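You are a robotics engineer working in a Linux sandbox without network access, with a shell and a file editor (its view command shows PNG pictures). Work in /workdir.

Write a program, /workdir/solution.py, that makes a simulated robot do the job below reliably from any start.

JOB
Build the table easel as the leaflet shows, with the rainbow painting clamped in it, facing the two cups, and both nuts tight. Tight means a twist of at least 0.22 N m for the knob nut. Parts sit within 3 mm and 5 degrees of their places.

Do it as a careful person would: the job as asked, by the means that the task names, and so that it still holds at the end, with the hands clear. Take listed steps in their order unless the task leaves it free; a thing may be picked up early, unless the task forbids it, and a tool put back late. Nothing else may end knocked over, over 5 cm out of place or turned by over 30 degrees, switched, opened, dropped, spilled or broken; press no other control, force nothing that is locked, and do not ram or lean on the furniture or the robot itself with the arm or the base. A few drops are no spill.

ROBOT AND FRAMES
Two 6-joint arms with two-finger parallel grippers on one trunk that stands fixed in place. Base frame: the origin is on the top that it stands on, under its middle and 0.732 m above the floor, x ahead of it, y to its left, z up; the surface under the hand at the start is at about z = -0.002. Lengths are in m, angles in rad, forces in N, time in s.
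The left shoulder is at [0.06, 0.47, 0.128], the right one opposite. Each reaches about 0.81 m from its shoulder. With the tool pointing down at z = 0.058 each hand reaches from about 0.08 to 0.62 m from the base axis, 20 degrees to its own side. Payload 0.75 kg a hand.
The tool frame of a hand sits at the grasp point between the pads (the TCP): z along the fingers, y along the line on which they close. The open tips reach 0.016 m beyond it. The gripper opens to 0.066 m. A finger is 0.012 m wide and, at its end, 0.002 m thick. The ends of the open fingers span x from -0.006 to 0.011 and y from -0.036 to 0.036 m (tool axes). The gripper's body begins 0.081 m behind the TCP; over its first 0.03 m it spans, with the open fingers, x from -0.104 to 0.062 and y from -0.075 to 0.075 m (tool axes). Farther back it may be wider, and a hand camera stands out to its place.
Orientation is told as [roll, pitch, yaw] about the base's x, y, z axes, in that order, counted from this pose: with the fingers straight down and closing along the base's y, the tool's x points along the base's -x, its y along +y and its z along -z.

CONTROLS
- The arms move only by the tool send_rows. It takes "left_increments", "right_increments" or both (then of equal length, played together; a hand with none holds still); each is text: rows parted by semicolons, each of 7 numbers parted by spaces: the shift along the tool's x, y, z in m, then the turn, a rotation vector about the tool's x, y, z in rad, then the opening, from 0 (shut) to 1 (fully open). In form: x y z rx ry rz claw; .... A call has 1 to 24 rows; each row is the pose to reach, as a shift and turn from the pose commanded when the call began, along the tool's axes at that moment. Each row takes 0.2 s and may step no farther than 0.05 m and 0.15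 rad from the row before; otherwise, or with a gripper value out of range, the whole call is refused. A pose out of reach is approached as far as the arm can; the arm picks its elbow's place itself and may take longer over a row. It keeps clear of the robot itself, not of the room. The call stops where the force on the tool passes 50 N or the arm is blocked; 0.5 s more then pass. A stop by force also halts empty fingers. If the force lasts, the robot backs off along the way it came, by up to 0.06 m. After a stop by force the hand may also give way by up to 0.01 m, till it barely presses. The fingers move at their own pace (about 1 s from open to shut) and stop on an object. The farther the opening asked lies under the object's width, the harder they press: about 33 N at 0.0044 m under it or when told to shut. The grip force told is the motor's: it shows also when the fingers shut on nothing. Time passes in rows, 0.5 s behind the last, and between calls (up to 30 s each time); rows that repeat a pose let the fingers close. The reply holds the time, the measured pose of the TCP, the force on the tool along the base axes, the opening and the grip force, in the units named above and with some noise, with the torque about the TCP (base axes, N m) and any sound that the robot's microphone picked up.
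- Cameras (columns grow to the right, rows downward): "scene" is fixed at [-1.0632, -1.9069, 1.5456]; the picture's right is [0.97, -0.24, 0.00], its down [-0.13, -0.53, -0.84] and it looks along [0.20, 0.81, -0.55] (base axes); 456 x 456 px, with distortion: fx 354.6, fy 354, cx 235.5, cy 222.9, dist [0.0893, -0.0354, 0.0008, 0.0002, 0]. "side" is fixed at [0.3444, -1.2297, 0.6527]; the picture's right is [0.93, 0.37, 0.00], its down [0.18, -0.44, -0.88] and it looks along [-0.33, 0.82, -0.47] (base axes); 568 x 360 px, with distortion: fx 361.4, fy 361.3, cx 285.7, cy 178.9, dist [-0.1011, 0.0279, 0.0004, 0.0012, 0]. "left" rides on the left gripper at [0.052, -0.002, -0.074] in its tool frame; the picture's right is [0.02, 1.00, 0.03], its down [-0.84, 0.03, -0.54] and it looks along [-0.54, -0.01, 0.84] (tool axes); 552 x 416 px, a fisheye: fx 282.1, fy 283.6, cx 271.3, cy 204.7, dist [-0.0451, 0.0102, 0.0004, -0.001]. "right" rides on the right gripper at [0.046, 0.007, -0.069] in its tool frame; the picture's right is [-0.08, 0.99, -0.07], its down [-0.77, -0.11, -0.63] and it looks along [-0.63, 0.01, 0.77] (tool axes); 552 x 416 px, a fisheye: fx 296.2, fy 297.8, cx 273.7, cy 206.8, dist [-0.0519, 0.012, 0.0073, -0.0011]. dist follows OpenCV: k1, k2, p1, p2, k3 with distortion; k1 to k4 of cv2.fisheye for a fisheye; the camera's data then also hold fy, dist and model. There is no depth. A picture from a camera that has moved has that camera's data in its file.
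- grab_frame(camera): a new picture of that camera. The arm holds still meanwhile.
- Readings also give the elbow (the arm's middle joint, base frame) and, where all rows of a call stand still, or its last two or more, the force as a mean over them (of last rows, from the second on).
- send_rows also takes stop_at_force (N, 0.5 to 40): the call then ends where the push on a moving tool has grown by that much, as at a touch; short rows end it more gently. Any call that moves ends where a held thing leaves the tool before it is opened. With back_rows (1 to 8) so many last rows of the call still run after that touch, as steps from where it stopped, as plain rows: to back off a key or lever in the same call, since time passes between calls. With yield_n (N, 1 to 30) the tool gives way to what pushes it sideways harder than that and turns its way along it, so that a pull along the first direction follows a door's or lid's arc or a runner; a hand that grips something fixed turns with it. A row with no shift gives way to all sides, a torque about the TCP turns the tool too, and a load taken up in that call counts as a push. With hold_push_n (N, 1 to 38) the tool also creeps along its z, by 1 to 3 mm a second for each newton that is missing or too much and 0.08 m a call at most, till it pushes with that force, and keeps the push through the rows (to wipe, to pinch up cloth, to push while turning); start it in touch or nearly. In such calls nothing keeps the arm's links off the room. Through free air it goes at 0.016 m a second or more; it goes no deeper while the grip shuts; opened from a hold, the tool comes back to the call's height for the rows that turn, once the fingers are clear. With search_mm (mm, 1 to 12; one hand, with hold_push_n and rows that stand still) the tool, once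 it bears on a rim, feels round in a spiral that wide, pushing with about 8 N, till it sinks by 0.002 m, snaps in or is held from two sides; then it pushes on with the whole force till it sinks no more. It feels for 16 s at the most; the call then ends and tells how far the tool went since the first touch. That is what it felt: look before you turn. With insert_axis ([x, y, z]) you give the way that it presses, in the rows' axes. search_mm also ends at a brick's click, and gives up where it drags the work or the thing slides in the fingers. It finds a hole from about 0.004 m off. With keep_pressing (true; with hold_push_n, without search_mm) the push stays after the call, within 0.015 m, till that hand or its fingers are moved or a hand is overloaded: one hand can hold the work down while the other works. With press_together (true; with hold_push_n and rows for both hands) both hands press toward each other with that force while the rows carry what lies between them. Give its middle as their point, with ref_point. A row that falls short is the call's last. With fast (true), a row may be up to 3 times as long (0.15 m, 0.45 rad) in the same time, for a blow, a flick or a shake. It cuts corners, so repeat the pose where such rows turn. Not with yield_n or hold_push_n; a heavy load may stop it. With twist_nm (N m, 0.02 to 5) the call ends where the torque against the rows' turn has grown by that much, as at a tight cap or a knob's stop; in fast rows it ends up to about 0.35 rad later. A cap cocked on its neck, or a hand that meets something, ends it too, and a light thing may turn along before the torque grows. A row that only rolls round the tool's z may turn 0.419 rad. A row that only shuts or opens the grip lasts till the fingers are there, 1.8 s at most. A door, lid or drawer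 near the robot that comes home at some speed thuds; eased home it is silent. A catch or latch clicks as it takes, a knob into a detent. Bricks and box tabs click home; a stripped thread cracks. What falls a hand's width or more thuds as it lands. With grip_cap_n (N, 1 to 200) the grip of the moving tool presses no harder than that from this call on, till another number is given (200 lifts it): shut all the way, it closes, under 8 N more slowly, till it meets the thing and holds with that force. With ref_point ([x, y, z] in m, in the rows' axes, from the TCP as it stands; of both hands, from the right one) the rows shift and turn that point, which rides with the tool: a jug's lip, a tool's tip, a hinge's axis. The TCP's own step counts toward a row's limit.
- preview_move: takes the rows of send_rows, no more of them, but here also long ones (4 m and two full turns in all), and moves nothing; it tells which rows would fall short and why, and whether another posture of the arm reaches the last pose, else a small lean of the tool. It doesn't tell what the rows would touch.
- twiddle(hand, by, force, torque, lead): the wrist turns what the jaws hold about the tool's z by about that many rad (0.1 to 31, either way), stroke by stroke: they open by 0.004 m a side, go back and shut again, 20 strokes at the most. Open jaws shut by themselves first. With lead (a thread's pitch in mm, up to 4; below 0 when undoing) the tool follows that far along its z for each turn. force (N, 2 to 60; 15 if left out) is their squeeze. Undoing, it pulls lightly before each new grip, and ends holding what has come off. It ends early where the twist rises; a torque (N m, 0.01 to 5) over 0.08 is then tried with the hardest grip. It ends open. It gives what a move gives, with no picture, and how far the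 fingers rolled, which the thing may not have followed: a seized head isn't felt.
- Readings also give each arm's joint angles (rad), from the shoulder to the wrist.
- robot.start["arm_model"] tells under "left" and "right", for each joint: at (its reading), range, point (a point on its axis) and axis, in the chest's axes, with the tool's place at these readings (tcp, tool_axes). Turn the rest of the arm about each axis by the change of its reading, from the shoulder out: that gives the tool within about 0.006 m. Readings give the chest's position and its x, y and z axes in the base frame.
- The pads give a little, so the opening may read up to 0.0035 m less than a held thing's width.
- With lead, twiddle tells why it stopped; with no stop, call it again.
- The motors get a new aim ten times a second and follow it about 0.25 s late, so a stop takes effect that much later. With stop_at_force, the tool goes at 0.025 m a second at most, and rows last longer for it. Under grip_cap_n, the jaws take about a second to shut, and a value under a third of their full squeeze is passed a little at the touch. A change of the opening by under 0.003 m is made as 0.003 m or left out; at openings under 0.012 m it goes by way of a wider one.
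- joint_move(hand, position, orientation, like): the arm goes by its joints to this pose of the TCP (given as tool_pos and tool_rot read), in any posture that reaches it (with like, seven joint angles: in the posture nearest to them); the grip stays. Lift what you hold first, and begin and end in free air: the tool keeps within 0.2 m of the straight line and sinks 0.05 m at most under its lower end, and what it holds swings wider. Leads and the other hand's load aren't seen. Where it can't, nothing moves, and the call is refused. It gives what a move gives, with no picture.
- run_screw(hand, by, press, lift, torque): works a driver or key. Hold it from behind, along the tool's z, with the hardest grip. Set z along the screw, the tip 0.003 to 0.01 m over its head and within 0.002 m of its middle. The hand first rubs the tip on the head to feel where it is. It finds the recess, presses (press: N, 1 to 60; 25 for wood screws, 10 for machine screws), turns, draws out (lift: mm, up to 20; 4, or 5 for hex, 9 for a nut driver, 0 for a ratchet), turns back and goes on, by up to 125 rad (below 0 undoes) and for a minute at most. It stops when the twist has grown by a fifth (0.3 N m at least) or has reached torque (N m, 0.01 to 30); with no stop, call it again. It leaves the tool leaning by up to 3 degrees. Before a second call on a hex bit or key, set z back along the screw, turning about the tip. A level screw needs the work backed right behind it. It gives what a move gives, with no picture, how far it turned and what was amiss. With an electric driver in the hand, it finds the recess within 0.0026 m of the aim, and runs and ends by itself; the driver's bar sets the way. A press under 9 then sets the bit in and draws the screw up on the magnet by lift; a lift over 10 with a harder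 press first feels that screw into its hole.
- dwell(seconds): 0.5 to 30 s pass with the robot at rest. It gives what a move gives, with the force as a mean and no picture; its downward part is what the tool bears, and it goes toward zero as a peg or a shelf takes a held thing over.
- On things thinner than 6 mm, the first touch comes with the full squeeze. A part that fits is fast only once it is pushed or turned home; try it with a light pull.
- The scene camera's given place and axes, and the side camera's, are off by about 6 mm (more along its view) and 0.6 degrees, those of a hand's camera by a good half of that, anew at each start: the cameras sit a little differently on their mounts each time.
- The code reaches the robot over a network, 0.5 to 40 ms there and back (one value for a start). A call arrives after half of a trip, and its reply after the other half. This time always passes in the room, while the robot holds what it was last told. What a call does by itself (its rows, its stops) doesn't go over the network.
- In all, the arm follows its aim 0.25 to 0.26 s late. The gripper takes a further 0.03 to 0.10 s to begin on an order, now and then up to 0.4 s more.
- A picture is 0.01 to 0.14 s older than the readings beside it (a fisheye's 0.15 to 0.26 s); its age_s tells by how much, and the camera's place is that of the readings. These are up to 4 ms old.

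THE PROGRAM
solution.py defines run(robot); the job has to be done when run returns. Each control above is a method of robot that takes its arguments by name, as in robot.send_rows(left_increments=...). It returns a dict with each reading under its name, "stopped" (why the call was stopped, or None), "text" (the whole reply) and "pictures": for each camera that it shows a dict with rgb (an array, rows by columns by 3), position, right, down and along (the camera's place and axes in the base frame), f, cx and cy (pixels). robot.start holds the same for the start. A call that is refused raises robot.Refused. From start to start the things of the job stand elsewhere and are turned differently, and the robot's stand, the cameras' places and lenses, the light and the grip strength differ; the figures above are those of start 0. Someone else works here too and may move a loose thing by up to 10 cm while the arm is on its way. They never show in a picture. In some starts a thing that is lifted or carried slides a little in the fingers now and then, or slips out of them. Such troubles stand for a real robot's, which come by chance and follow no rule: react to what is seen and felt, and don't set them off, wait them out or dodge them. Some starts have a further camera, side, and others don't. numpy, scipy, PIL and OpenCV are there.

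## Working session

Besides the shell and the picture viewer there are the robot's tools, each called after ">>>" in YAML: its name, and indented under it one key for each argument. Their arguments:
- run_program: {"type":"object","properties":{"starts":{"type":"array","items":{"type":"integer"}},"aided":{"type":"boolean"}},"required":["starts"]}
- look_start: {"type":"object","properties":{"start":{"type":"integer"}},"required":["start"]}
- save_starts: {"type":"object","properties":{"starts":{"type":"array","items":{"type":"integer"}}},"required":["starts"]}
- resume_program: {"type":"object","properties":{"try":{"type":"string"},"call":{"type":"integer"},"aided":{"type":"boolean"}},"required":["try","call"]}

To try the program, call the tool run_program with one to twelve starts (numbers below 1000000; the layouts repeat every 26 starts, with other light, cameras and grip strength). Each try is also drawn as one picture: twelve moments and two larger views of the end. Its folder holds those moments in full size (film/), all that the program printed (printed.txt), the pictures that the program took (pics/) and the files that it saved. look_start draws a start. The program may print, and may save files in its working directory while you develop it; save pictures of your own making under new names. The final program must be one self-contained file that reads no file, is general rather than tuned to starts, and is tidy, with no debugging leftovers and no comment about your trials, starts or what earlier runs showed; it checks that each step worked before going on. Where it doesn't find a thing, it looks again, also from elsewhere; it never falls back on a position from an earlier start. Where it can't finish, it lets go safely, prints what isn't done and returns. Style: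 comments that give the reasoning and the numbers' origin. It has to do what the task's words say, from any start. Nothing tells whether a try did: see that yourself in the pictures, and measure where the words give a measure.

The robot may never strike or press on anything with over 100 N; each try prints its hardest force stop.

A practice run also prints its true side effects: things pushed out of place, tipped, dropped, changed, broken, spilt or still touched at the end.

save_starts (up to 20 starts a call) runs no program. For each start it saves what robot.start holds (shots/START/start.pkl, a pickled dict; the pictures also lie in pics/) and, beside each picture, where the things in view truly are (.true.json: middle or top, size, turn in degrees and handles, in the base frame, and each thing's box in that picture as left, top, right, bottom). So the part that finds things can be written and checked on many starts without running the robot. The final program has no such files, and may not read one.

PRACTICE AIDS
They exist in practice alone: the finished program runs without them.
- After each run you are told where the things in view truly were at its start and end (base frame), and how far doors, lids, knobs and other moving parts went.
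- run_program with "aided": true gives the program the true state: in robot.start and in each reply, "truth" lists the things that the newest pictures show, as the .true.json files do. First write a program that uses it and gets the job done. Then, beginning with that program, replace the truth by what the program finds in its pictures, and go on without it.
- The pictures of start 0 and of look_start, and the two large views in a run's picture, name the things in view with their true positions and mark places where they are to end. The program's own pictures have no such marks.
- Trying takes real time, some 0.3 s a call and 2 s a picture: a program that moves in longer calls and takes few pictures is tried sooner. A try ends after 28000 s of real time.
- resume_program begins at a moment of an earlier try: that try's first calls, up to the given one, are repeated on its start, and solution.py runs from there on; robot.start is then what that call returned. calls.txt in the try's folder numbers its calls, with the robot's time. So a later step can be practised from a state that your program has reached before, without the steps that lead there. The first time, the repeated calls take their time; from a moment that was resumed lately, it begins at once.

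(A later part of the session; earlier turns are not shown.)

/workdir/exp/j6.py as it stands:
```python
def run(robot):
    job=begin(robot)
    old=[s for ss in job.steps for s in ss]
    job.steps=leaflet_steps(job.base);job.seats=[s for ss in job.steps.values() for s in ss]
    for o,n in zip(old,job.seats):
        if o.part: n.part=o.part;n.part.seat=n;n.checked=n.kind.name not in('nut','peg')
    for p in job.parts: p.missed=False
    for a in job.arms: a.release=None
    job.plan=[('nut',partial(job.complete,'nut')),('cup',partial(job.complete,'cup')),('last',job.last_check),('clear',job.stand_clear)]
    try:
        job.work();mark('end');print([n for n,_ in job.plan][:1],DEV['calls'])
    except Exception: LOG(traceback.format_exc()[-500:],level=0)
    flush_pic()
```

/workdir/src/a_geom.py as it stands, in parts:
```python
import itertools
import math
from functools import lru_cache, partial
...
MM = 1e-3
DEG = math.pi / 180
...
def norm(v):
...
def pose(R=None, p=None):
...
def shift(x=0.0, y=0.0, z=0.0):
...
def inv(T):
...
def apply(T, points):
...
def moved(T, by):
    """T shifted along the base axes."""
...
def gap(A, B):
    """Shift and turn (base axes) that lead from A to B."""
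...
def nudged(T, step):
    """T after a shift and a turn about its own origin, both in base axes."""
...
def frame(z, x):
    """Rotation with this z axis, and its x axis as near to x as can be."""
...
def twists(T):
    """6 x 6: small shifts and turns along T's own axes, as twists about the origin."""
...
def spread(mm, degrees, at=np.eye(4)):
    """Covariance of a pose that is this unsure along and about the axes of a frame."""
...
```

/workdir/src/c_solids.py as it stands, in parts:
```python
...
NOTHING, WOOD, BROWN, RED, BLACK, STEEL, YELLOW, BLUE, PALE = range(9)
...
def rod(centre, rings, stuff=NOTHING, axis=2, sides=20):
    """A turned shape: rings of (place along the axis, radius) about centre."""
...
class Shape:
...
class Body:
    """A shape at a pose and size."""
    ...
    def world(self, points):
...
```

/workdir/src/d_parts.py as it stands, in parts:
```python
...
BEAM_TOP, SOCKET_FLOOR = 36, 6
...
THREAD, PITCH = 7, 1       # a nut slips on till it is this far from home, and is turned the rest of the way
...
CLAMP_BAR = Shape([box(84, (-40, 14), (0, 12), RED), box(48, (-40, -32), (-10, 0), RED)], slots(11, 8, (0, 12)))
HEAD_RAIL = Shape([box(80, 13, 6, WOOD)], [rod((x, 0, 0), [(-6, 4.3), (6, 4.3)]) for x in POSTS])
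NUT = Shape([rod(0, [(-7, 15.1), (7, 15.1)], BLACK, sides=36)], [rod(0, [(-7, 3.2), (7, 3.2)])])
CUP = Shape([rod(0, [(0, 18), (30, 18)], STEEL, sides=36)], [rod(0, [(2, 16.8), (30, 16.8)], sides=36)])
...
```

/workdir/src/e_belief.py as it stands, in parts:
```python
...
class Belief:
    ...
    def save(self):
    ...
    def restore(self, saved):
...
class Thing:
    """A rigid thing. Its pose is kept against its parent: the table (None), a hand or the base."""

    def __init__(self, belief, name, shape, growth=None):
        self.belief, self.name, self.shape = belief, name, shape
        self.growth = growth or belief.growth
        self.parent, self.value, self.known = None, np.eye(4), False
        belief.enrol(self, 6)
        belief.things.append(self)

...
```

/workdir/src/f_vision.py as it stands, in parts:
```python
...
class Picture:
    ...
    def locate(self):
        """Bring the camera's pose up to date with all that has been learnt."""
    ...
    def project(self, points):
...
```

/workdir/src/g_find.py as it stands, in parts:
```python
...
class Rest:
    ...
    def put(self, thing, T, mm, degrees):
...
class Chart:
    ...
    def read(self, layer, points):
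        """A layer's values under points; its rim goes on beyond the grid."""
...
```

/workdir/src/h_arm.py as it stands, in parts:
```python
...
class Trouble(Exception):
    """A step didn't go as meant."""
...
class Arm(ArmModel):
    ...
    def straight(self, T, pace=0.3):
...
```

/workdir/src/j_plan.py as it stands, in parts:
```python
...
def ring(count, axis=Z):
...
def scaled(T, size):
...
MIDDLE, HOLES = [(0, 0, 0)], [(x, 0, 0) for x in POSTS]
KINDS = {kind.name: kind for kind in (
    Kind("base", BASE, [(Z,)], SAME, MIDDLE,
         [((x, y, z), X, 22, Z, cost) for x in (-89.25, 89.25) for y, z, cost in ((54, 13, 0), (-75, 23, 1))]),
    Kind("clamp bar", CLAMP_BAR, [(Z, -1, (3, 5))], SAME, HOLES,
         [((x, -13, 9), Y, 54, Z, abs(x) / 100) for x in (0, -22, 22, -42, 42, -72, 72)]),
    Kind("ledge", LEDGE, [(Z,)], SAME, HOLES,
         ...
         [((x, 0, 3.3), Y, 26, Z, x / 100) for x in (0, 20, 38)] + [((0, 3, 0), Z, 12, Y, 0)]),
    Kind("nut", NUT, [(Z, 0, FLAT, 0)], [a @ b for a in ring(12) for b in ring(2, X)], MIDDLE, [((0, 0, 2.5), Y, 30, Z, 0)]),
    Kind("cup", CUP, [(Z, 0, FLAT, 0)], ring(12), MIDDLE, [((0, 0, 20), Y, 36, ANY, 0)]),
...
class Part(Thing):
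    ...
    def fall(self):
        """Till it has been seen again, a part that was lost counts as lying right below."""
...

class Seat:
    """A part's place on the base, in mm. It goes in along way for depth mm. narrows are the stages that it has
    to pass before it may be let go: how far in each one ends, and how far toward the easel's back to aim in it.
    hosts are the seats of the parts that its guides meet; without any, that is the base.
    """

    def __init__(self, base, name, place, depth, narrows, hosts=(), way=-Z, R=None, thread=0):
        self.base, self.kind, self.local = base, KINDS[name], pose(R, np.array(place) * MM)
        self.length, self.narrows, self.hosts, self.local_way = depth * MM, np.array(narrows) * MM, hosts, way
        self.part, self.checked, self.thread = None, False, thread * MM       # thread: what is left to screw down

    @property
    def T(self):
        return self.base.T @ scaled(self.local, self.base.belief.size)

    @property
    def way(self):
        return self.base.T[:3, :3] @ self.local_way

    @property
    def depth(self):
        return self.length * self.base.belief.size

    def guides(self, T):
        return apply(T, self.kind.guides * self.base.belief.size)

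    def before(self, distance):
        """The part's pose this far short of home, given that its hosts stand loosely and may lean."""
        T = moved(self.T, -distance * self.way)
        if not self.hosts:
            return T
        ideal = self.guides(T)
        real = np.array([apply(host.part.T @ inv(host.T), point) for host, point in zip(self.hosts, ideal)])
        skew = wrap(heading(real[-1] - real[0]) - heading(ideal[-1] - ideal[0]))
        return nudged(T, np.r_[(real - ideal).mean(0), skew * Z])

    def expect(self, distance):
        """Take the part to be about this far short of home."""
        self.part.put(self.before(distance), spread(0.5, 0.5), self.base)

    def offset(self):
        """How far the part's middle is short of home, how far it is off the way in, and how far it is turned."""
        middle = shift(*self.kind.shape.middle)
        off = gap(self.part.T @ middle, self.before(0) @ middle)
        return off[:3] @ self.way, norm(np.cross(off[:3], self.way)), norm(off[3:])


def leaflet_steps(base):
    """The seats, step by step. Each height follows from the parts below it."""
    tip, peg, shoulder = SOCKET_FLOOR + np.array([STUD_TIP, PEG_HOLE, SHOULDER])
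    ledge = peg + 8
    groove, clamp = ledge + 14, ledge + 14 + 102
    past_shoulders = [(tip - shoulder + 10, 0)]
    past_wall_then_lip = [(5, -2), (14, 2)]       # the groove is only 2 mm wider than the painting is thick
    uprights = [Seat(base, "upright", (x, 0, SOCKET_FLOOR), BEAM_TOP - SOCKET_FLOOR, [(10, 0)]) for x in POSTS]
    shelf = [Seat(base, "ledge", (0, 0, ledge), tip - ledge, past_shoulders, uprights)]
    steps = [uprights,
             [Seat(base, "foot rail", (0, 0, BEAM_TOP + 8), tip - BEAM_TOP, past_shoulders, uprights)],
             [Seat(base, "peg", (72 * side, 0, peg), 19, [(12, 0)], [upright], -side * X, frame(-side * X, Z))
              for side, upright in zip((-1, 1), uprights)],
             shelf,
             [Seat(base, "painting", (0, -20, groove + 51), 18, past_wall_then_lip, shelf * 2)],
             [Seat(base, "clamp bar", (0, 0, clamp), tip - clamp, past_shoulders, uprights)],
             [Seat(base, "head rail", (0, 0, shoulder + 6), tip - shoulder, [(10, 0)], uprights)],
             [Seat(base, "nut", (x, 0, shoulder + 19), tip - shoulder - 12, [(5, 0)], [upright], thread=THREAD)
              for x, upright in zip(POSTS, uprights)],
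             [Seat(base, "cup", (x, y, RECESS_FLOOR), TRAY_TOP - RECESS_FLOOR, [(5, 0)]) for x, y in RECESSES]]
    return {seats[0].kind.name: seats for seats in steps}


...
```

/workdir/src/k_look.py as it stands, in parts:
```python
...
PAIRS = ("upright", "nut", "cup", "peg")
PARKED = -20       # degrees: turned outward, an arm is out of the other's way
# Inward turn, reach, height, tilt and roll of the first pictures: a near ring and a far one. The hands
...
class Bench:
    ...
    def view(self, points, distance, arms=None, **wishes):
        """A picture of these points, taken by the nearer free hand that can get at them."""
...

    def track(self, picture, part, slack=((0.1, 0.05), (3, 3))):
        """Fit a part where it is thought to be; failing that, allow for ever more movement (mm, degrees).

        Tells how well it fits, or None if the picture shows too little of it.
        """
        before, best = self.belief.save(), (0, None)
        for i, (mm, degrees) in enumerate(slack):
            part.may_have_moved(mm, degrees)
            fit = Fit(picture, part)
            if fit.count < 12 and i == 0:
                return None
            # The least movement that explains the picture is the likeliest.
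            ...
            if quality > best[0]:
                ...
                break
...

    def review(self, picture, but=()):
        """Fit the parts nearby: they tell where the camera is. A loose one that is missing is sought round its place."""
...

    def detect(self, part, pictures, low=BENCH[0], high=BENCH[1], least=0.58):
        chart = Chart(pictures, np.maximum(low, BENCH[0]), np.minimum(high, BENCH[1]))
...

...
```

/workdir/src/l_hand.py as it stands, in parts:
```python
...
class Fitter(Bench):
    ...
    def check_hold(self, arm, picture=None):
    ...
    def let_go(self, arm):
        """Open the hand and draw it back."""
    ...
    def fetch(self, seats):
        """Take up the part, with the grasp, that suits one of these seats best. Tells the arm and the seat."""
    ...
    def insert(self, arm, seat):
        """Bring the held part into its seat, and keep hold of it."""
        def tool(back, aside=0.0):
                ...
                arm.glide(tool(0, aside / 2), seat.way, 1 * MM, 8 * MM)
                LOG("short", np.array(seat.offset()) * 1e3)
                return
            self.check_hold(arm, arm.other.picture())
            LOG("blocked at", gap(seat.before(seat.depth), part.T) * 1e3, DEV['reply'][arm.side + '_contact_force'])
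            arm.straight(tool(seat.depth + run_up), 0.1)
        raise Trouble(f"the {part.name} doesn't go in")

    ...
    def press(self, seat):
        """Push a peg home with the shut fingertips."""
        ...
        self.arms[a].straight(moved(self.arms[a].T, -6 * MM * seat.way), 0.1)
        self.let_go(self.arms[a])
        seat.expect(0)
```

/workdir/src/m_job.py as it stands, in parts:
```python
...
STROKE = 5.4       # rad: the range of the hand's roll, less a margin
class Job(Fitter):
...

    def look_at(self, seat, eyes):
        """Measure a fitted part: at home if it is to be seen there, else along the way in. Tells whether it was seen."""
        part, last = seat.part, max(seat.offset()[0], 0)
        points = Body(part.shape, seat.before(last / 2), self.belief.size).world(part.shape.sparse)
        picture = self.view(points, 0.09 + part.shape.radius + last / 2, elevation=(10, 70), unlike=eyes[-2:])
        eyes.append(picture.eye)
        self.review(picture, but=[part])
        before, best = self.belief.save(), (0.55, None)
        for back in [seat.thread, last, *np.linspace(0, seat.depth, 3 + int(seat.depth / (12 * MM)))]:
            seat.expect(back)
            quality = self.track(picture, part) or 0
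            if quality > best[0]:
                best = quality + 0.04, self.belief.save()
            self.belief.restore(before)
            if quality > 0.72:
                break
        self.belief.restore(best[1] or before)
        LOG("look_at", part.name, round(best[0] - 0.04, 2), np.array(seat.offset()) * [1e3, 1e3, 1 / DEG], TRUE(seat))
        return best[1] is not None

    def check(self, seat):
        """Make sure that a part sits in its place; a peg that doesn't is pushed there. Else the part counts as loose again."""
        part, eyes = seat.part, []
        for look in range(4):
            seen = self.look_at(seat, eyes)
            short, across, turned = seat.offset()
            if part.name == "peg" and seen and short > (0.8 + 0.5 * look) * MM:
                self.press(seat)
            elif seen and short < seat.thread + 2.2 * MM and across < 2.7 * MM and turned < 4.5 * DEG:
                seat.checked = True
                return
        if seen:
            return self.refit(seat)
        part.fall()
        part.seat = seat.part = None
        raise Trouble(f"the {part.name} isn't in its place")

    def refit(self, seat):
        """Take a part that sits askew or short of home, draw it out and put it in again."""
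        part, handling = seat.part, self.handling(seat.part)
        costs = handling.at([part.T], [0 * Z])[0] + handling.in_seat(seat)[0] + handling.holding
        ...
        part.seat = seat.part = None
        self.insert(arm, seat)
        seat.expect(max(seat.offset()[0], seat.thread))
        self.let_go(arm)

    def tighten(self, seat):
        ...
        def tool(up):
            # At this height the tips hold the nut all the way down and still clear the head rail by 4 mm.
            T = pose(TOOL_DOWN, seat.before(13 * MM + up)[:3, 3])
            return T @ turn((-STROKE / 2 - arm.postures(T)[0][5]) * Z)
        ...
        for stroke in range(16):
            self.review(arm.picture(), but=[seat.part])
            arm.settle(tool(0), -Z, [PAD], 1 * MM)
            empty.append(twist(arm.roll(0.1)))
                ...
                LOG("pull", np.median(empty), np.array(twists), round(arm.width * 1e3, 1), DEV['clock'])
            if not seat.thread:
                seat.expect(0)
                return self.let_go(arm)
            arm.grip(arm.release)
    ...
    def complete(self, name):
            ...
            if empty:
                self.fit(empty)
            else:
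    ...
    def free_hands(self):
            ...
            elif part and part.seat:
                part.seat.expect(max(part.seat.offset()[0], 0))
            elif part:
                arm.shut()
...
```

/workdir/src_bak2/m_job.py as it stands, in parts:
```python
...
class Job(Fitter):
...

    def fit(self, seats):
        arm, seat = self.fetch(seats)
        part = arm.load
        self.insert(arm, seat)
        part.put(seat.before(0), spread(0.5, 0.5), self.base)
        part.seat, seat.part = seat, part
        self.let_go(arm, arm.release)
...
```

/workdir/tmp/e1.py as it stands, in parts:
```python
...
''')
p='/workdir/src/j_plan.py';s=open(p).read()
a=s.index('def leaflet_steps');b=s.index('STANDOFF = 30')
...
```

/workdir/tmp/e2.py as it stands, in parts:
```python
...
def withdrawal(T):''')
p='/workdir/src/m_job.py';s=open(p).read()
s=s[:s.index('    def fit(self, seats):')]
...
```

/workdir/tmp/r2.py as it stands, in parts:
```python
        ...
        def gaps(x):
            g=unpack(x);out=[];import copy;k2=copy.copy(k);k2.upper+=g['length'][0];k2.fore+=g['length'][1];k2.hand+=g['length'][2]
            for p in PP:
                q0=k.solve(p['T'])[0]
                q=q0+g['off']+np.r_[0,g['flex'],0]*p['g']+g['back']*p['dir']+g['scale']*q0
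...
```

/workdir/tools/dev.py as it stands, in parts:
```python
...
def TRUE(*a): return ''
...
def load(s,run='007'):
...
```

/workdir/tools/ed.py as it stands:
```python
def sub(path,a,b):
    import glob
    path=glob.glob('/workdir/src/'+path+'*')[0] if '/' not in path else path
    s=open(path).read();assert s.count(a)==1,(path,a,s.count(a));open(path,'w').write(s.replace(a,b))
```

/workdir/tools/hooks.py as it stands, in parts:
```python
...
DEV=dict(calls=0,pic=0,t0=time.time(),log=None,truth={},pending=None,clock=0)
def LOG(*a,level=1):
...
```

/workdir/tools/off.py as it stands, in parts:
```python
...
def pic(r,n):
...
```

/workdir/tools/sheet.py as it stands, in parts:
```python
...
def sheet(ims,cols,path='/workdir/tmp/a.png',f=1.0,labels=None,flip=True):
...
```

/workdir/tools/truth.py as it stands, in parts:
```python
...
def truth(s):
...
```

```bash
cd /workdir && tools/lgs 035 1128 1260 | cut -c1-200| head -30; tools/py tools/off.py 035 154,155,157,159,160,164 "f=1.15,cols=3"
```

```text
[189r] 1128 TROUBLE a nut is nowhere to be seen
1128 MARK nut real 204 cpu 19 clock 1865.3 rss 396
[190l] 1132 look_at peg 0.76 [1.12 6.08 2.03] TRUE [ 0. -0.5 0.1] tilt 87
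1132 press left [-0.34 0. 0.94] 0.24
[191l] s3(0.8) [192l] [193l] 1153 look_at peg 0.64 [-0.19 6.51 2.52] TRUE [ 0. -0.5 0.1] tilt 87
[194l] 1156 look_at peg 0.64 [0.36 2.83 0.79] TRUE [ 0. -0.5 0.1] tilt 87
[195l] 1159 look_at peg 0.68 [-0. 6.53 3.04] TRUE [ 0. -0.5 0.1] tilt 87
1159 TROUBLE no hand can get at the peg
1159 MARK nut real 255 cpu 25 clock 1926.7 rss 396
[196l] 1161 look_at peg 0.74 [2.62 5.5 1.79] TRUE [ 0. -0.5 0.1] tilt 87
1161 press left [-0.54 -0.54 0.64] 0.30
[197l] s1(0.8) [198l] [199l] 1180 look_at peg 0.62 [0.64 2.73 0.42] TRUE [-0.6 -1.8 0.1] tilt 90
[200l] 1183 look_at peg 0.73 [0.03 5.92 0.99] TRUE [-0.6 -1.8 0.1] tilt 90
[201l] 1186 look_at peg 0.77 [0.9 5.33 2.1 ] TRUE [-0.6 -1.8 0.1] tilt 90
1186 TROUBLE no hand can get at the peg
1186 MARK nut real 297 cpu 30 clock 1977.9 rss 396
[202l] 1188 look_at peg 0.79 [0.85 6.04 0.67] TRUE [-0.6 -1.8 0.1] tilt 90
1188 press left [-0.34 0. 0.94] 0.38
[203l] s2(0.5) [204l] [205l] 1206 look_at peg 0.72 [0.57 4.72 1.85] TRUE [ 0.4 -1.9 0.1] tilt 90
[206l] 1209 look_at peg 0.66 [0.25 5.78 1.09] TRUE [ 0.4 -1.9 0.1] tilt 90
[207l] 1212 look_at peg 0.79 [0.62 5.21 1.07] TRUE [ 0.4 -1.9 0.1] tilt 90
1212 TROUBLE no hand can get at the peg
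1212 MARK nut real 335 cpu 35 clock 2025.5 rss 396
[208l] 1214 look_at peg 0.74 [0.37 4.46 2.14] TRUE [ 0.4 -1.9 0.1] tilt 90
[209l] 1216 look_at peg 0.64 [0.05 5.55 0.8 ] TRUE [ 0.4 -1.9 0.1] tilt 90
[210l] 1219 look_at peg 0.76 [0.41 4.55 1.87] TRUE [ 0.4 -1.9 0.1] tilt 90
[211l] 1222 look_at peg 0.89 [1.16 4.6 1.34] TRUE [ 0.4 -1.9 0.1] tilt 90
1222 TROUBLE no hand can get at the peg
1222 MARK nut real 354 cpu 39 clock 2051.6 rss 396
[212l] 1224 look_at peg 0.74 [1.6 3.54 1.08] TRUE [ 0.4 -1.9 0.1] tilt 90
```

View /workdir/tmp/a.png

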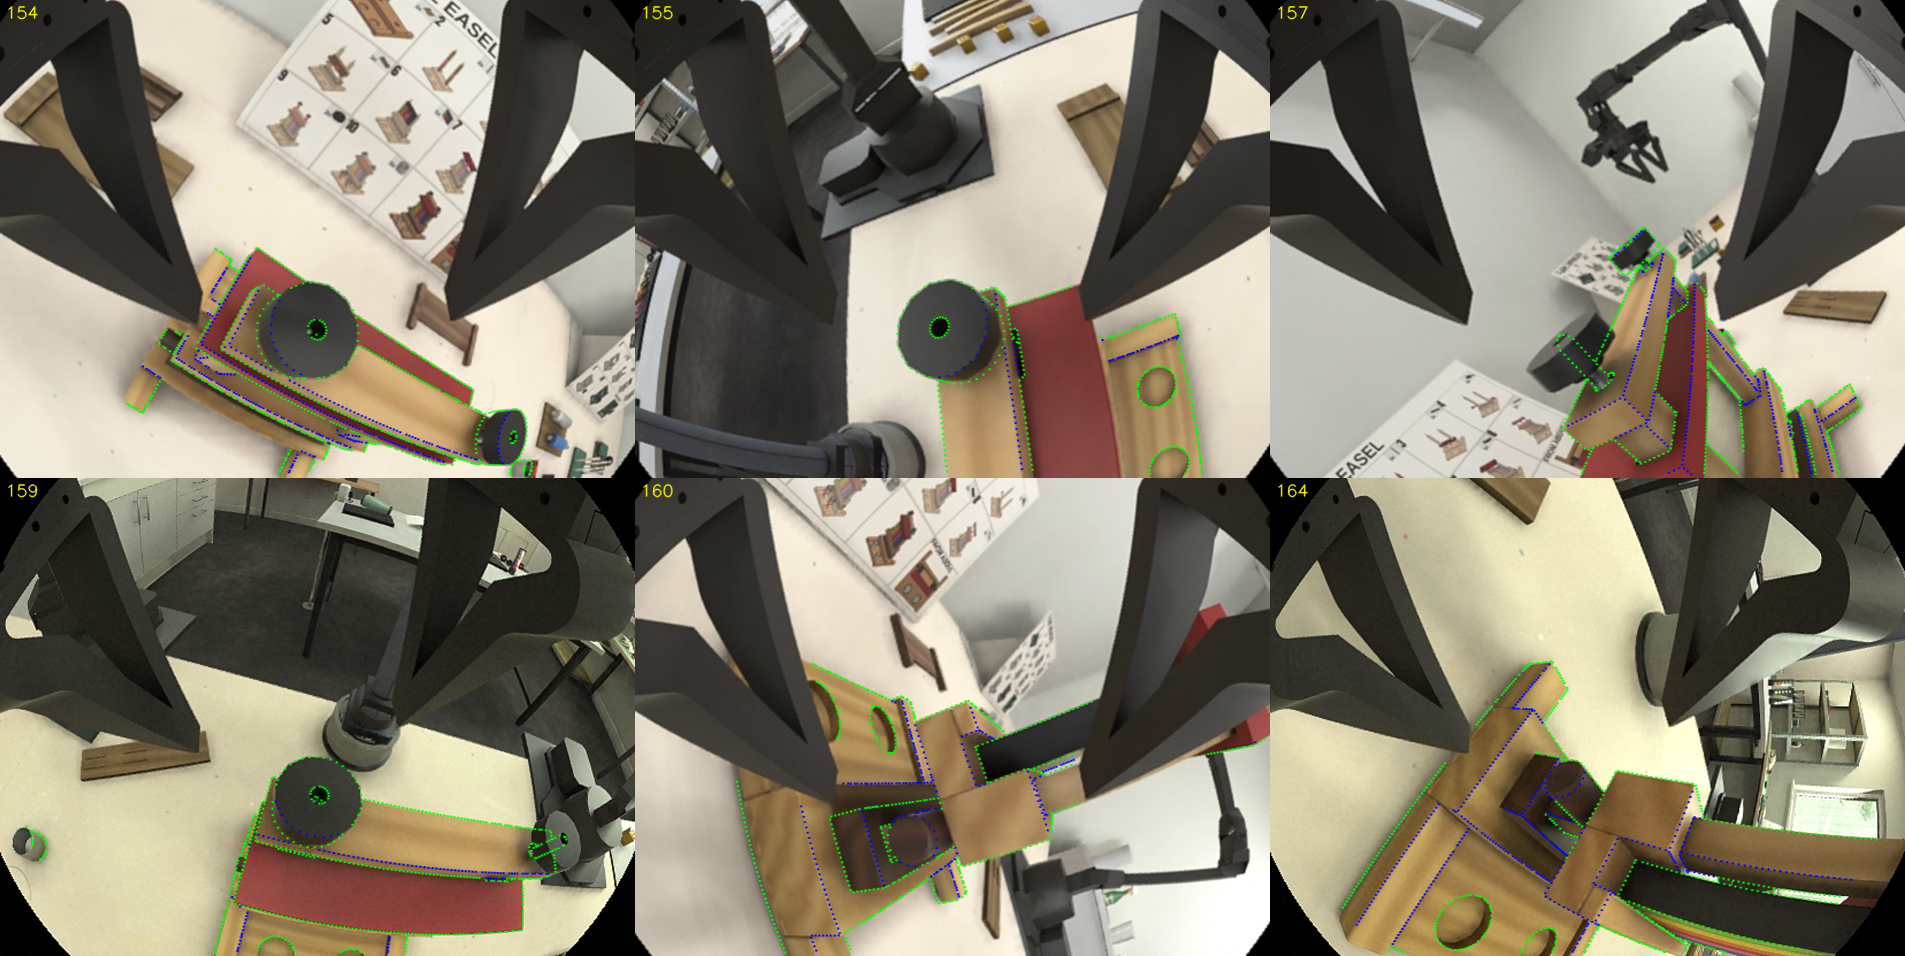

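```bash
cd /workdir && cat > tmp/v1.py <<'EOF'
from off import *
ims=[]
for n in (154,155,156,157,158,159):
    p,job,tr=pic('035',n);p.locate()
    nut=min([s for s in job.seats if s.kind.name=='nut'],key=lambda s:norm(s.T[:3,3]-p.eye))
    u=p.project(nut.T[:3,3]+.007*Z).astype(int)
    im=(255*(p.rgb/255)**.6).astype(np.uint8)[max(u[1]-70,0):u[1]+70,max(u[0]-70,0):u[0]+70]
    ims.append(cv2.resize(im,(480,480),interpolation=cv2.INTER_CUBIC))
sheet(ims,3)
print([t for t in tr if 'nut' in t['name']],job.belief.size)
EOF
tools/py tmp/v1.py
```

```text
[{'name': 'knob nut', 'centre': [0.23, 0.069, 0.255], 'size': [0.031, 0.031, 0.014], 'yaw': 133.0, 'tilt': 1, 'foot_top_z': [0.248, 0.262]}, {'name': 'knob nut', 'centre': [0.239, -0.057, 0.255], 'size': [0.031, 0.031, 0.014], 'yaw': -148.0, 'tilt': 1, 'foot_top_z': [0.248, 0.262]}] 1.0128696799588903
```

View /workdir/tmp/a.png

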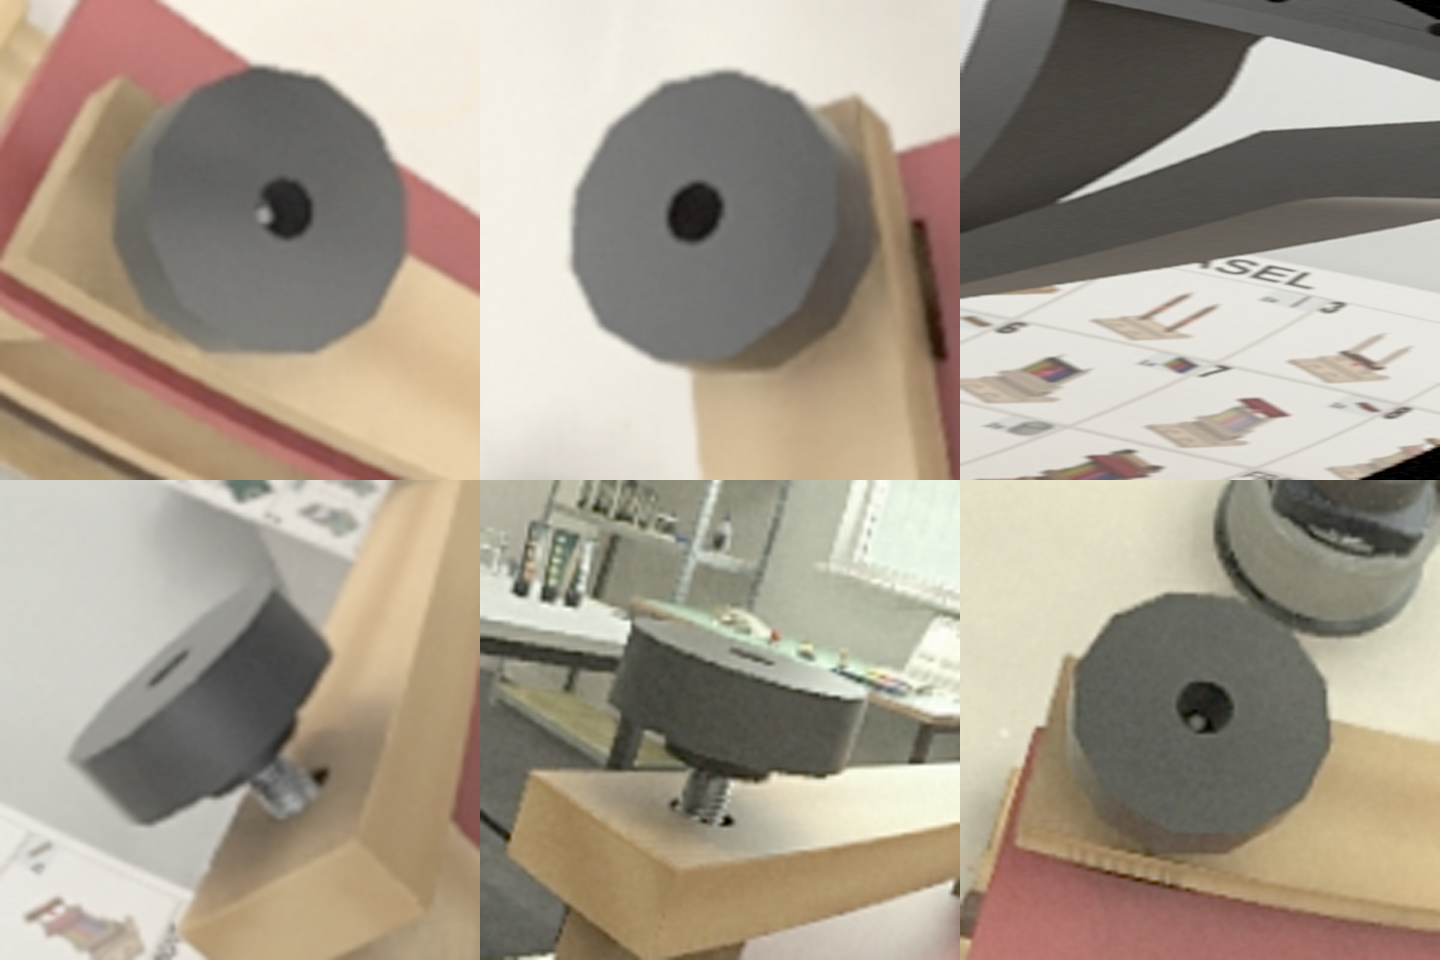

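>>> save_starts:
  starts: [26,30,34,35,36,46,60,62,72,87]

```text
shots/26: start.pkl, pics/000_scene.true.json, pics/000_right.true.json, pics/000_left.true.json, pics/000_side.true.json
shots/30: start.pkl, pics/000_scene.true.json, pics/000_right.true.json, pics/000_left.true.json, pics/000_side.true.json
shots/34: start.pkl, pics/000_scene.true.json, pics/000_right.true.json, pics/000_left.true.json, pics/000_side.true.json
shots/35: start.pkl, pics/000_scene.true.json, pics/000_right.true.json, pics/000_left.true.json, pics/000_side.true.json
shots/36: start.pkl, pics/000_scene.true.json, pics/000_right.true.json, pics/000_left.true.json, pics/000_side.true.json
shots/46: start.pkl, pics/000_scene.true.json, pics/000_right.true.json, pics/000_left.true.json, pics/000_side.true.json
shots/60: start.pkl, pics/000_scene.true.json, pics/000_right.true.json, pics/000_left.true.json, pics/000_side.true.json
shots/62: start.pkl, pics/000_scene.true.json, pics/000_right.true.json, pics/000_left.true.json, pics/000_side.true.json
shots/72: start.pkl, pics/000_scene.true.json, pics/000_right.true.json, pics/000_left.true.json, pics/000_side.true.json
shots/87: start.pkl, pics/000_scene.true.json, pics/000_right.true.json, pics/000_left.true.json, pics/000_side.true.json
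```

```bash
cd /workdir && cat > tmp/v2.py <<'EOF'
from truth import truth
import os,collections
S=sorted(int(d) for d in os.listdir('/workdir/shots') if d.isdigit())
C=collections.defaultdict(lambda:collections.defaultdict(list))
for s in S:
    for t in truth(s):
        if t['name'] in('knob nut','steel cup','ledge','clamp bar','head rail','foot rail','ledge peg','rainbow painting','easel base'): C[t['name']][10*round(t.get('tilt',0)/10)].append(s)
for n,c in C.items(): print(n,{k:(v if len(v)<9 else len(v)) for k,v in c.items()})
for s in (8,34,60,10,36,62,20,46,72,9,35,87):
    print(s,[(t['name'][:7],t['centre'],t['yaw'],t['size'][0]) for t in truth(s) if t['name'] in('rainbow painting','easel base')])
EOF
tools/py tmp/v2.py
```

```text
easel base {0: 40}
ledge peg {90: 77}
foot rail {0: 40}
ledge {0: 40}
rainbow painting {0: 31, 90: [8, 20, 34, 46, 60, 72], 80: [10], 70: [36, 62]}
clamp bar {10: 11, 0: 29}
head rail {0: 40}
steel cup {0: 80}
knob nut {0: 74}
8 [('easel b', [0.38, 0.09, 0.014], -99.0, 0.189), ('rainbow', [0.507, 0.268, 0.009], -80.0, 0.12)]
34 [('easel b', [0.38, 0.09, 0.014], -99.0, 0.189), ('rainbow', [0.508, 0.275, 0.009], -79.0, 0.12)]
60 [('easel b', [0.38, 0.09, 0.014], -99.0, 0.189), ('rainbow', [0.502, 0.263, 0.009], -86.0, 0.12)]
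10 [('easel b', [0.233, -0.053, 0.013], -171.0, 0.19), ('rainbow', [0.413, 0.213, 0.009], -87.0, 0.12)]
36 [('easel b', [0.233, -0.053, 0.013], -171.0, 0.19), ('rainbow', [0.417, 0.206, 0.021], -88.0, 0.12)]
62 [('easel b', [0.233, -0.053, 0.013], -171.0, 0.19), ('rainbow', [0.418, 0.209, 0.022], -89.0, 0.12)]
20 [('easel b', [0.328, 0.06, 0.015], -67.0, 0.197), ('rainbow', [0.459, 0.259, 0.005], -67.0, 0.125)]
46 [('easel b', [0.328, 0.06, 0.015], -67.0, 0.197), ('rainbow', [0.439, 0.247, 0.005], -61.0, 0.125)]
72 [('easel b', [0.328, 0.061, 0.015], -67.0, 0.197), ('rainbow', [0.455, 0.258, 0.005], -68.0, 0.125)]
9 [('easel b', [0.289, 0.021, 0.012], 108.0, 0.203), ('rainbow', [0.446, 0.331, 0.053], 97.0, 0.129)]
35 [('easel b', [0.289, 0.021, 0.012], 108.0, 0.203), ('rainbow', [0.446, 0.331, 0.053], 97.0, 0.129)]
87 [('easel b', [0.289, 0.021, 0.012], 108.0, 0.203), ('rainbow', [0.446, 0.332, 0.053], 97.0, 0.129)]
```

```bash
cd /workdir
cat > tmp/e4.py <<'EOF'
from ed import sub
sub('d_','NUT = Shape([rod(0, [(-7, 15.1), (7, 15.1)], BLACK, sides=36)], [rod(0, [(-7, 3.2), (7, 3.2)])])',
 'NUT = Shape([rod(0, [(-3, 15.1), (7, 15.1)], BLACK, sides=36), rod(0, [(-7, 6.5), (-3, 6.5)], BLACK)],\n            [rod(0, [(-7, 3.2), (7, 3.2)])])')
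sub('d_','[(-6, 4.3), (6, 4.3)]','[(-6, 4), (6, 4)]')
sub('j_','[a @ b for a in ring(12) for b in ring(2, X)], MIDDLE, [((0, 0, 2.5), Y, 30, Z, 0)])','ring(12), [(0, 0, -7)], [((0, 0, 3), Y, 30, Z, 0)])')
p='/workdir/src/j_plan.py';s=open(p).read()
a=s.index('class Seat:');b=s.index('def leaflet_steps')
s=s[:a]+'''class Seat:
    """A part's place on the base, in mm, and the play that it has there. It goes in along way for depth mm.

    narrows are the stages that it has to pass before it may be let go: how far in each one ends, and how far
    toward the easel's back to aim in it. hosts are the seats of the parts that its guides meet (without any,
    that is the base). The uprights stand loosely and lean, and each seat goes along with its hosts.
    """

    def __init__(self, base, name, place, depth, narrows, hosts=(), way=-Z, R=None, play=0.6, thread=0):
        self.base, self.kind, self.local, self.play = base, KINDS[name], pose(R, np.array(place) * MM), play
        self.length, self.narrows, self.hosts, self.local_way = depth * MM, np.array(narrows) * MM, hosts, way
        self.part, self.checked, self.thread = None, False, thread * MM       # thread: what is left to screw down

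    @property
    def ideal(self):
        return self.base.T @ scaled(self.local, self.base.belief.size)

    @property
    def way(self):
        return self.base.T[:3, :3] @ self.local_way

    @property
    def depth(self):
        return self.length * self.base.belief.size

    def guides(self, T):
        return apply(T, self.kind.guides * self.base.belief.size)

    @property
    def T(self):
        if not self.hosts:
            return self.ideal
        ideal = self.guides(self.ideal)
        real = np.array([apply(host.part.T @ inv(host.ideal), point) for host, point in zip(self.hosts, ideal)])
        return nudged(self.ideal, np.r_[(real - ideal).mean(0), skew(ideal, real - ideal) * Z])

    def jacobian(self):
        J, points = self.base.jacobian(), self.guides(self.ideal)
        if not self.hosts:
            return J
        moves = np.array([twists(shift(*-point))[:3] @ (host.part.jacobian() - J) for host, point in zip(self.hosts, points)])
        return J + twists(shift(*points.mean(0))) @ np.vstack([moves.mean(0), np.outer(Z, skew(points, moves))])

    def before(self, distance):
        """The part's pose this far short of home."""
        seat = copy.copy(self)
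        seat.local = moved(self.local, -distance / self.base.belief.size * self.local_way)
        return seat.T

    def expect(self, distance):
        """Take the part to be this far short of home. Its far ends may be 1.5 mm off, and a nut anywhere on its thread."""
        play = spread(self.play + self.thread / (3 * MM) * Z, 1.5 * MM / self.kind.shape.radius / DEG)
        self.part.put(self.before(distance), play, self)

    def offset(self):
        """How far the part is short of home, how far it is off the way in, and how far it is turned."""
        off = gap(self.part.T, self.T)
        return off[:3] @ self.way, norm(np.cross(off[:3], self.way)), norm(off[3:])


def skew(points, moves):
    """How far the line from the first point to the last turns about z when they move a little."""
    span = points[-1] - points[0]
    return np.cross(Z, span) @ (moves[-1] - moves[0]) / max(span @ span, 1e-9)


'''+s[b:]
s=s.replace('BEAM_TOP - SOCKET_FLOOR, [(10, 0)])','BEAM_TOP - SOCKET_FLOOR, [(10, 0)], play=0.3)').replace('frame(-side * X, Z))','frame(-side * X, Z), (0.5, 0.5, 1.5))').replace('shelf * 2)','shelf * 2, play=(1.5, 1, 0.5))')
open(p,'w').write(s)
sub('a_','import itertools\n','import copy\nimport itertools\n')
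sub('e_','the table (None), a hand or the base.','the table (None), a hand or a seat.')
sub('k_','''                quality = self.track(picture, part)
                if quality is not None and quality < 0.35''','''                quality = self.track(picture, part, AT_REST[:1 if part.seat else 2])
                if quality is not None and quality < 0.35''')
sub('k_','slack=((0.1, 0.05), (3, 3))','slack=AT_REST')
sub('k_','''PARKED = -20 ''','''AT_REST = ((0.1, 0.05), (3, 3))       # mm and degrees by which a part may have moved: hardly, or by a nudge
PARKED = -20 ''')
sub('k_','''    def detect(self''','''    def unsettle(self):
        """After the easel has been touched, its parts may be anywhere within their play."""
        for part in self.parts:
            if part.seat and part.parent is part.seat:
                part.seat.expect(max(part.seat.offset()[0], 0) if part.seat.thread or not part.seat.checked else 0)

    def detect(self''')
sub('l_','''            self.check_hold(arm, arm.other.picture())
            LOG("blocked at", gap(seat.before(seat.depth), part.T) * 1e3, DEV['reply'][arm.side + '_contact_force'])
            arm.straight(tool(seat.depth + run_up), 0.1)
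''','''            LOG("blocked at", gap(seat.before(seat.depth), part.T) * 1e3, DEV['reply'][arm.side + '_contact_force'], arm.other.picture() and '')
            arm.straight(tool(seat.depth + run_up), 0.1)
            self.unsettle()
''')
sub('l_','''    def fit(self, seats):
        arm, seat = self.fetch(seats)
        self.insert(arm, seat)
        seat.expect(max(seat.offset()[0], seat.thread))
        self.let_go(arm)
''','''    def leave(self, arm):
        """Let go of a part that has gone in."""
        arm.load.seat.expect(max(arm.load.seat.offset()[0], 0))
        self.unsettle()
        self.let_go(arm)
''')
sub('l_','''                LOG("short", np.array(seat.offset()) * 1e3)
                return
''','''                LOG("short", np.array(seat.offset()) * 1e3)
                return self.leave(arm)
''')
sub('l_','"""Bring the held part into its seat, and keep hold of it."""','"""Put the held part into its seat. Where it meets an edge on the way, back off and look again."""')
sub('l_','''        self.let_go(self.arms[a])
        seat.expect(0)
''','''        self.let_go(self.arms[a])
        seat.expect(0)
        self.unsettle()
''')
sub('l_','''            quality = self.track(picture, part)
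            if quality is not None and quality < 0.4 and not part.seat:''','''            quality = self.track(picture, part, AT_REST[:1 if part.seat else 2])
            if quality is not None and quality < 0.4 and not part.seat:''')
p='/workdir/src/m_job.py';s=open(p).read()
a=s.index('    def look_at');b=s.index('    def refit')
s=s[:a]+'''    def look_at(self, seat, eyes):
        """Measure a fitted part: at home if it is to be seen there, else along the way in. Tells whether it was seen."""
        part, last = seat.part, max(seat.offset()[0], 0)
        points = Body(part.shape, seat.before(last / 2), self.belief.size).world(part.shape.sparse)
        end_on = [points.mean(0) - seat.way] * 3      # from there it wouldn't show how far in the part is
        picture = self.view(points, 0.09 + part.shape.radius + last / 2, elevation=(3, 65), unlike=eyes[-2:] + end_on)
        eyes.append(picture.eye)
        self.review(picture, but=[part])
        before, best = self.belief.save(), (0.5, None)
        for back in [seat.thread, last, *np.linspace(0, seat.depth, 3 + int(seat.depth / (12 * MM)))]:
            seat.expect(back)
            quality = self.track(picture, part) or 0
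            if quality > best[0]:
                best = quality + 0.08, self.belief.save()
            self.belief.restore(before)
            if quality > 0.65:
                break
        self.belief.restore(best[1] or before)
        LOG("look_at", part.name, round(best[0] - 0.08, 2), np.array(seat.offset()) * [1e3, 1e3, 1 / DEG], TRUE(seat))
        return best[1] is not None

    def check(self, seat):
        """Make sure that a part sits within the 3 mm and 5 degrees allowed, less what the measurement may err."""
        part, eyes, sightings = seat.part, [], 0
        for look in range(4):
            if self.look_at(seat, eyes):
                sightings += 1
                short, across, turned = seat.offset()
                if part.name == "peg" and short > (1 + 0.5 * look) * MM:
                    self.press(seat)
                elif short < seat.thread + 2.4 * MM and across < 2.6 * MM and turned < 4.5 * DEG or part.name == "peg":
                    seat.checked = True
                    return
        if sightings > 1:
            return self.refit(seat)
        part.fall()
        part.seat = seat.part = None
        raise Trouble(f"the {part.name} isn't in its place")

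'''+s[b:]
s=s.replace('''        self.insert(arm, seat)
        seat.expect(max(seat.offset()[0], seat.thread))
        self.let_go(arm)
''','''        self.unsettle()
        self.insert(arm, seat)
''').replace('self.fit(empty)','self.insert(*self.fetch(empty))').replace('''                part.seat.expect(max(part.seat.offset()[0], 0))
''','''                self.leave(arm)
''').replace('''            self.review(arm.picture(), but=[seat.part])
''','''            self.review(arm.picture())
''').replace('seat.before(13 * MM + up)','seat.before(14 * MM + up)').replace('head rail by 4 mm','head rail by 5 mm').replace('''            if not seat.thread:
                seat.expect(0)
''','''            seat.expect(max(seat.thread - (stroke + 1) * STROKE / (2 * math.pi) * PITCH * MM, 0))
            self.unsettle()
            if not seat.thread:
''')
open(p,'w').write(s)
sub('/workdir/exp/j6.py','    for p in job.parts: p.missed=False','    for s in job.seats:\n        if s.part: s.expect(s.thread)\n    for p in job.parts: p.missed=False')
EOF
tools/py tmp/e4.py && tools/res 022 1004 exp/j6.py
```

```text
2466 lines
```

>>> resume_program:
  try: "022_start9"
  call: 1004
  aided: true

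```text
start 9: the program ran to its end; ended at 3379 s after 806 calls; force stops 0; side effects: none; picture: runs/037_start9/film.png
truly, at the start (base frame, m): easel base middle [0.289, 0.021, 0.012], turned 108.0 degrees; upright middle [0.324, 0.325, 0.019], turned -36.0 degrees; upright middle [0.359, 0.308, 0.019], turned 49.0 degrees; ledge peg middle [0.197, -0.338, 0.009], turned -135.0 degrees; ledge peg middle [0.153, -0.273, 0.009], turned -31.0 degrees; foot rail middle [0.245, 0.292, 0.001], turned -88.0 degrees; ledge middle [0.305, -0.208, 0.01], turned -84.0 degrees; rainbow painting middle [0.446, 0.331, 0.053], turned 97.0 degrees; clamp bar middle [0.455, -0.233, 0.007], turned -99.0 degrees; head rail middle [0.485, -0.417, -0.001], turned -42.0 degrees; steel cup middle [0.339, -0.351, 0.009], turned -36.0 degrees; steel cup middle [0.322, -0.551, 0.009], turned -60.0 degrees; knob nut middle [0.059, 0.313, 0.0], turned -24.0 degrees; knob nut middle [0.08, 0.213, 0.0], turned 28.0 degrees; leaflet middle [0.615, -0.01, 0.132], turned -85.0 degrees; top block middle [0.333, -0.614, 0.003], turned -74.0 degrees
truly, at the end (base frame, m): easel base middle [0.246, 0.017, 0.012], turned 85.0 degrees; upright middle [0.231, 0.082, 0.128], turned -95.0 degrees; upright middle [0.221, -0.043, 0.128], turned -95.0 degrees; ledge peg middle [0.22, -0.057, 0.07], turned -5.0 degrees; foot rail middle [0.225, 0.019, 0.038], turned 85.0 degrees; ledge middle [0.239, 0.018, 0.094], turned 85.0 degrees; rainbow painting middle [0.247, 0.018, 0.143], turned 85.0 degrees; clamp bar middle [0.241, 0.018, 0.197], turned 85.0 degrees; head rail middle [0.227, 0.019, 0.235], turned -95.0 degrees; steel cup middle [0.307, 0.053, 0.015], turned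 -101.0 degrees; steel cup middle [0.314, -0.549, 0.012], turned 20.0 degrees; knob nut middle [0.233, 0.082, 0.248], turned 82.0 degrees; slotted block middle [0.446, 0.331, 0.003], turned -84.0 degrees; top block middle [0.333, -0.614, 0.003], turned -74.0 degrees; spacer block middle [0.317, -0.711, 0.008], turned -86.0 degrees; upright board middle [0.345, 0.323, 0.001], turned -82.0 degrees
Setback (nut): the left arm was stopped: stopped in row 9 (left hand): the held thing left the tool; the commanded pose is now the measured one.
Setback (nut): the nut doesn't come out.
Setback (cup): the cup is no longer where it was.
Setback (cup): a cup is nowhere to be seen.
Setback (cup): a cup is nowhere to be seen.
Setback (cup): a cup is nowhere to be seen.
Setback (cup): a cup is nowhere to be seen.
Setback (cup): a cup is nowhere to be seen.
Setback (cup): a cup is nowhere to be seen.
Setback (cup): a cup is nowhere to be seen.
['cup'] 1810
```

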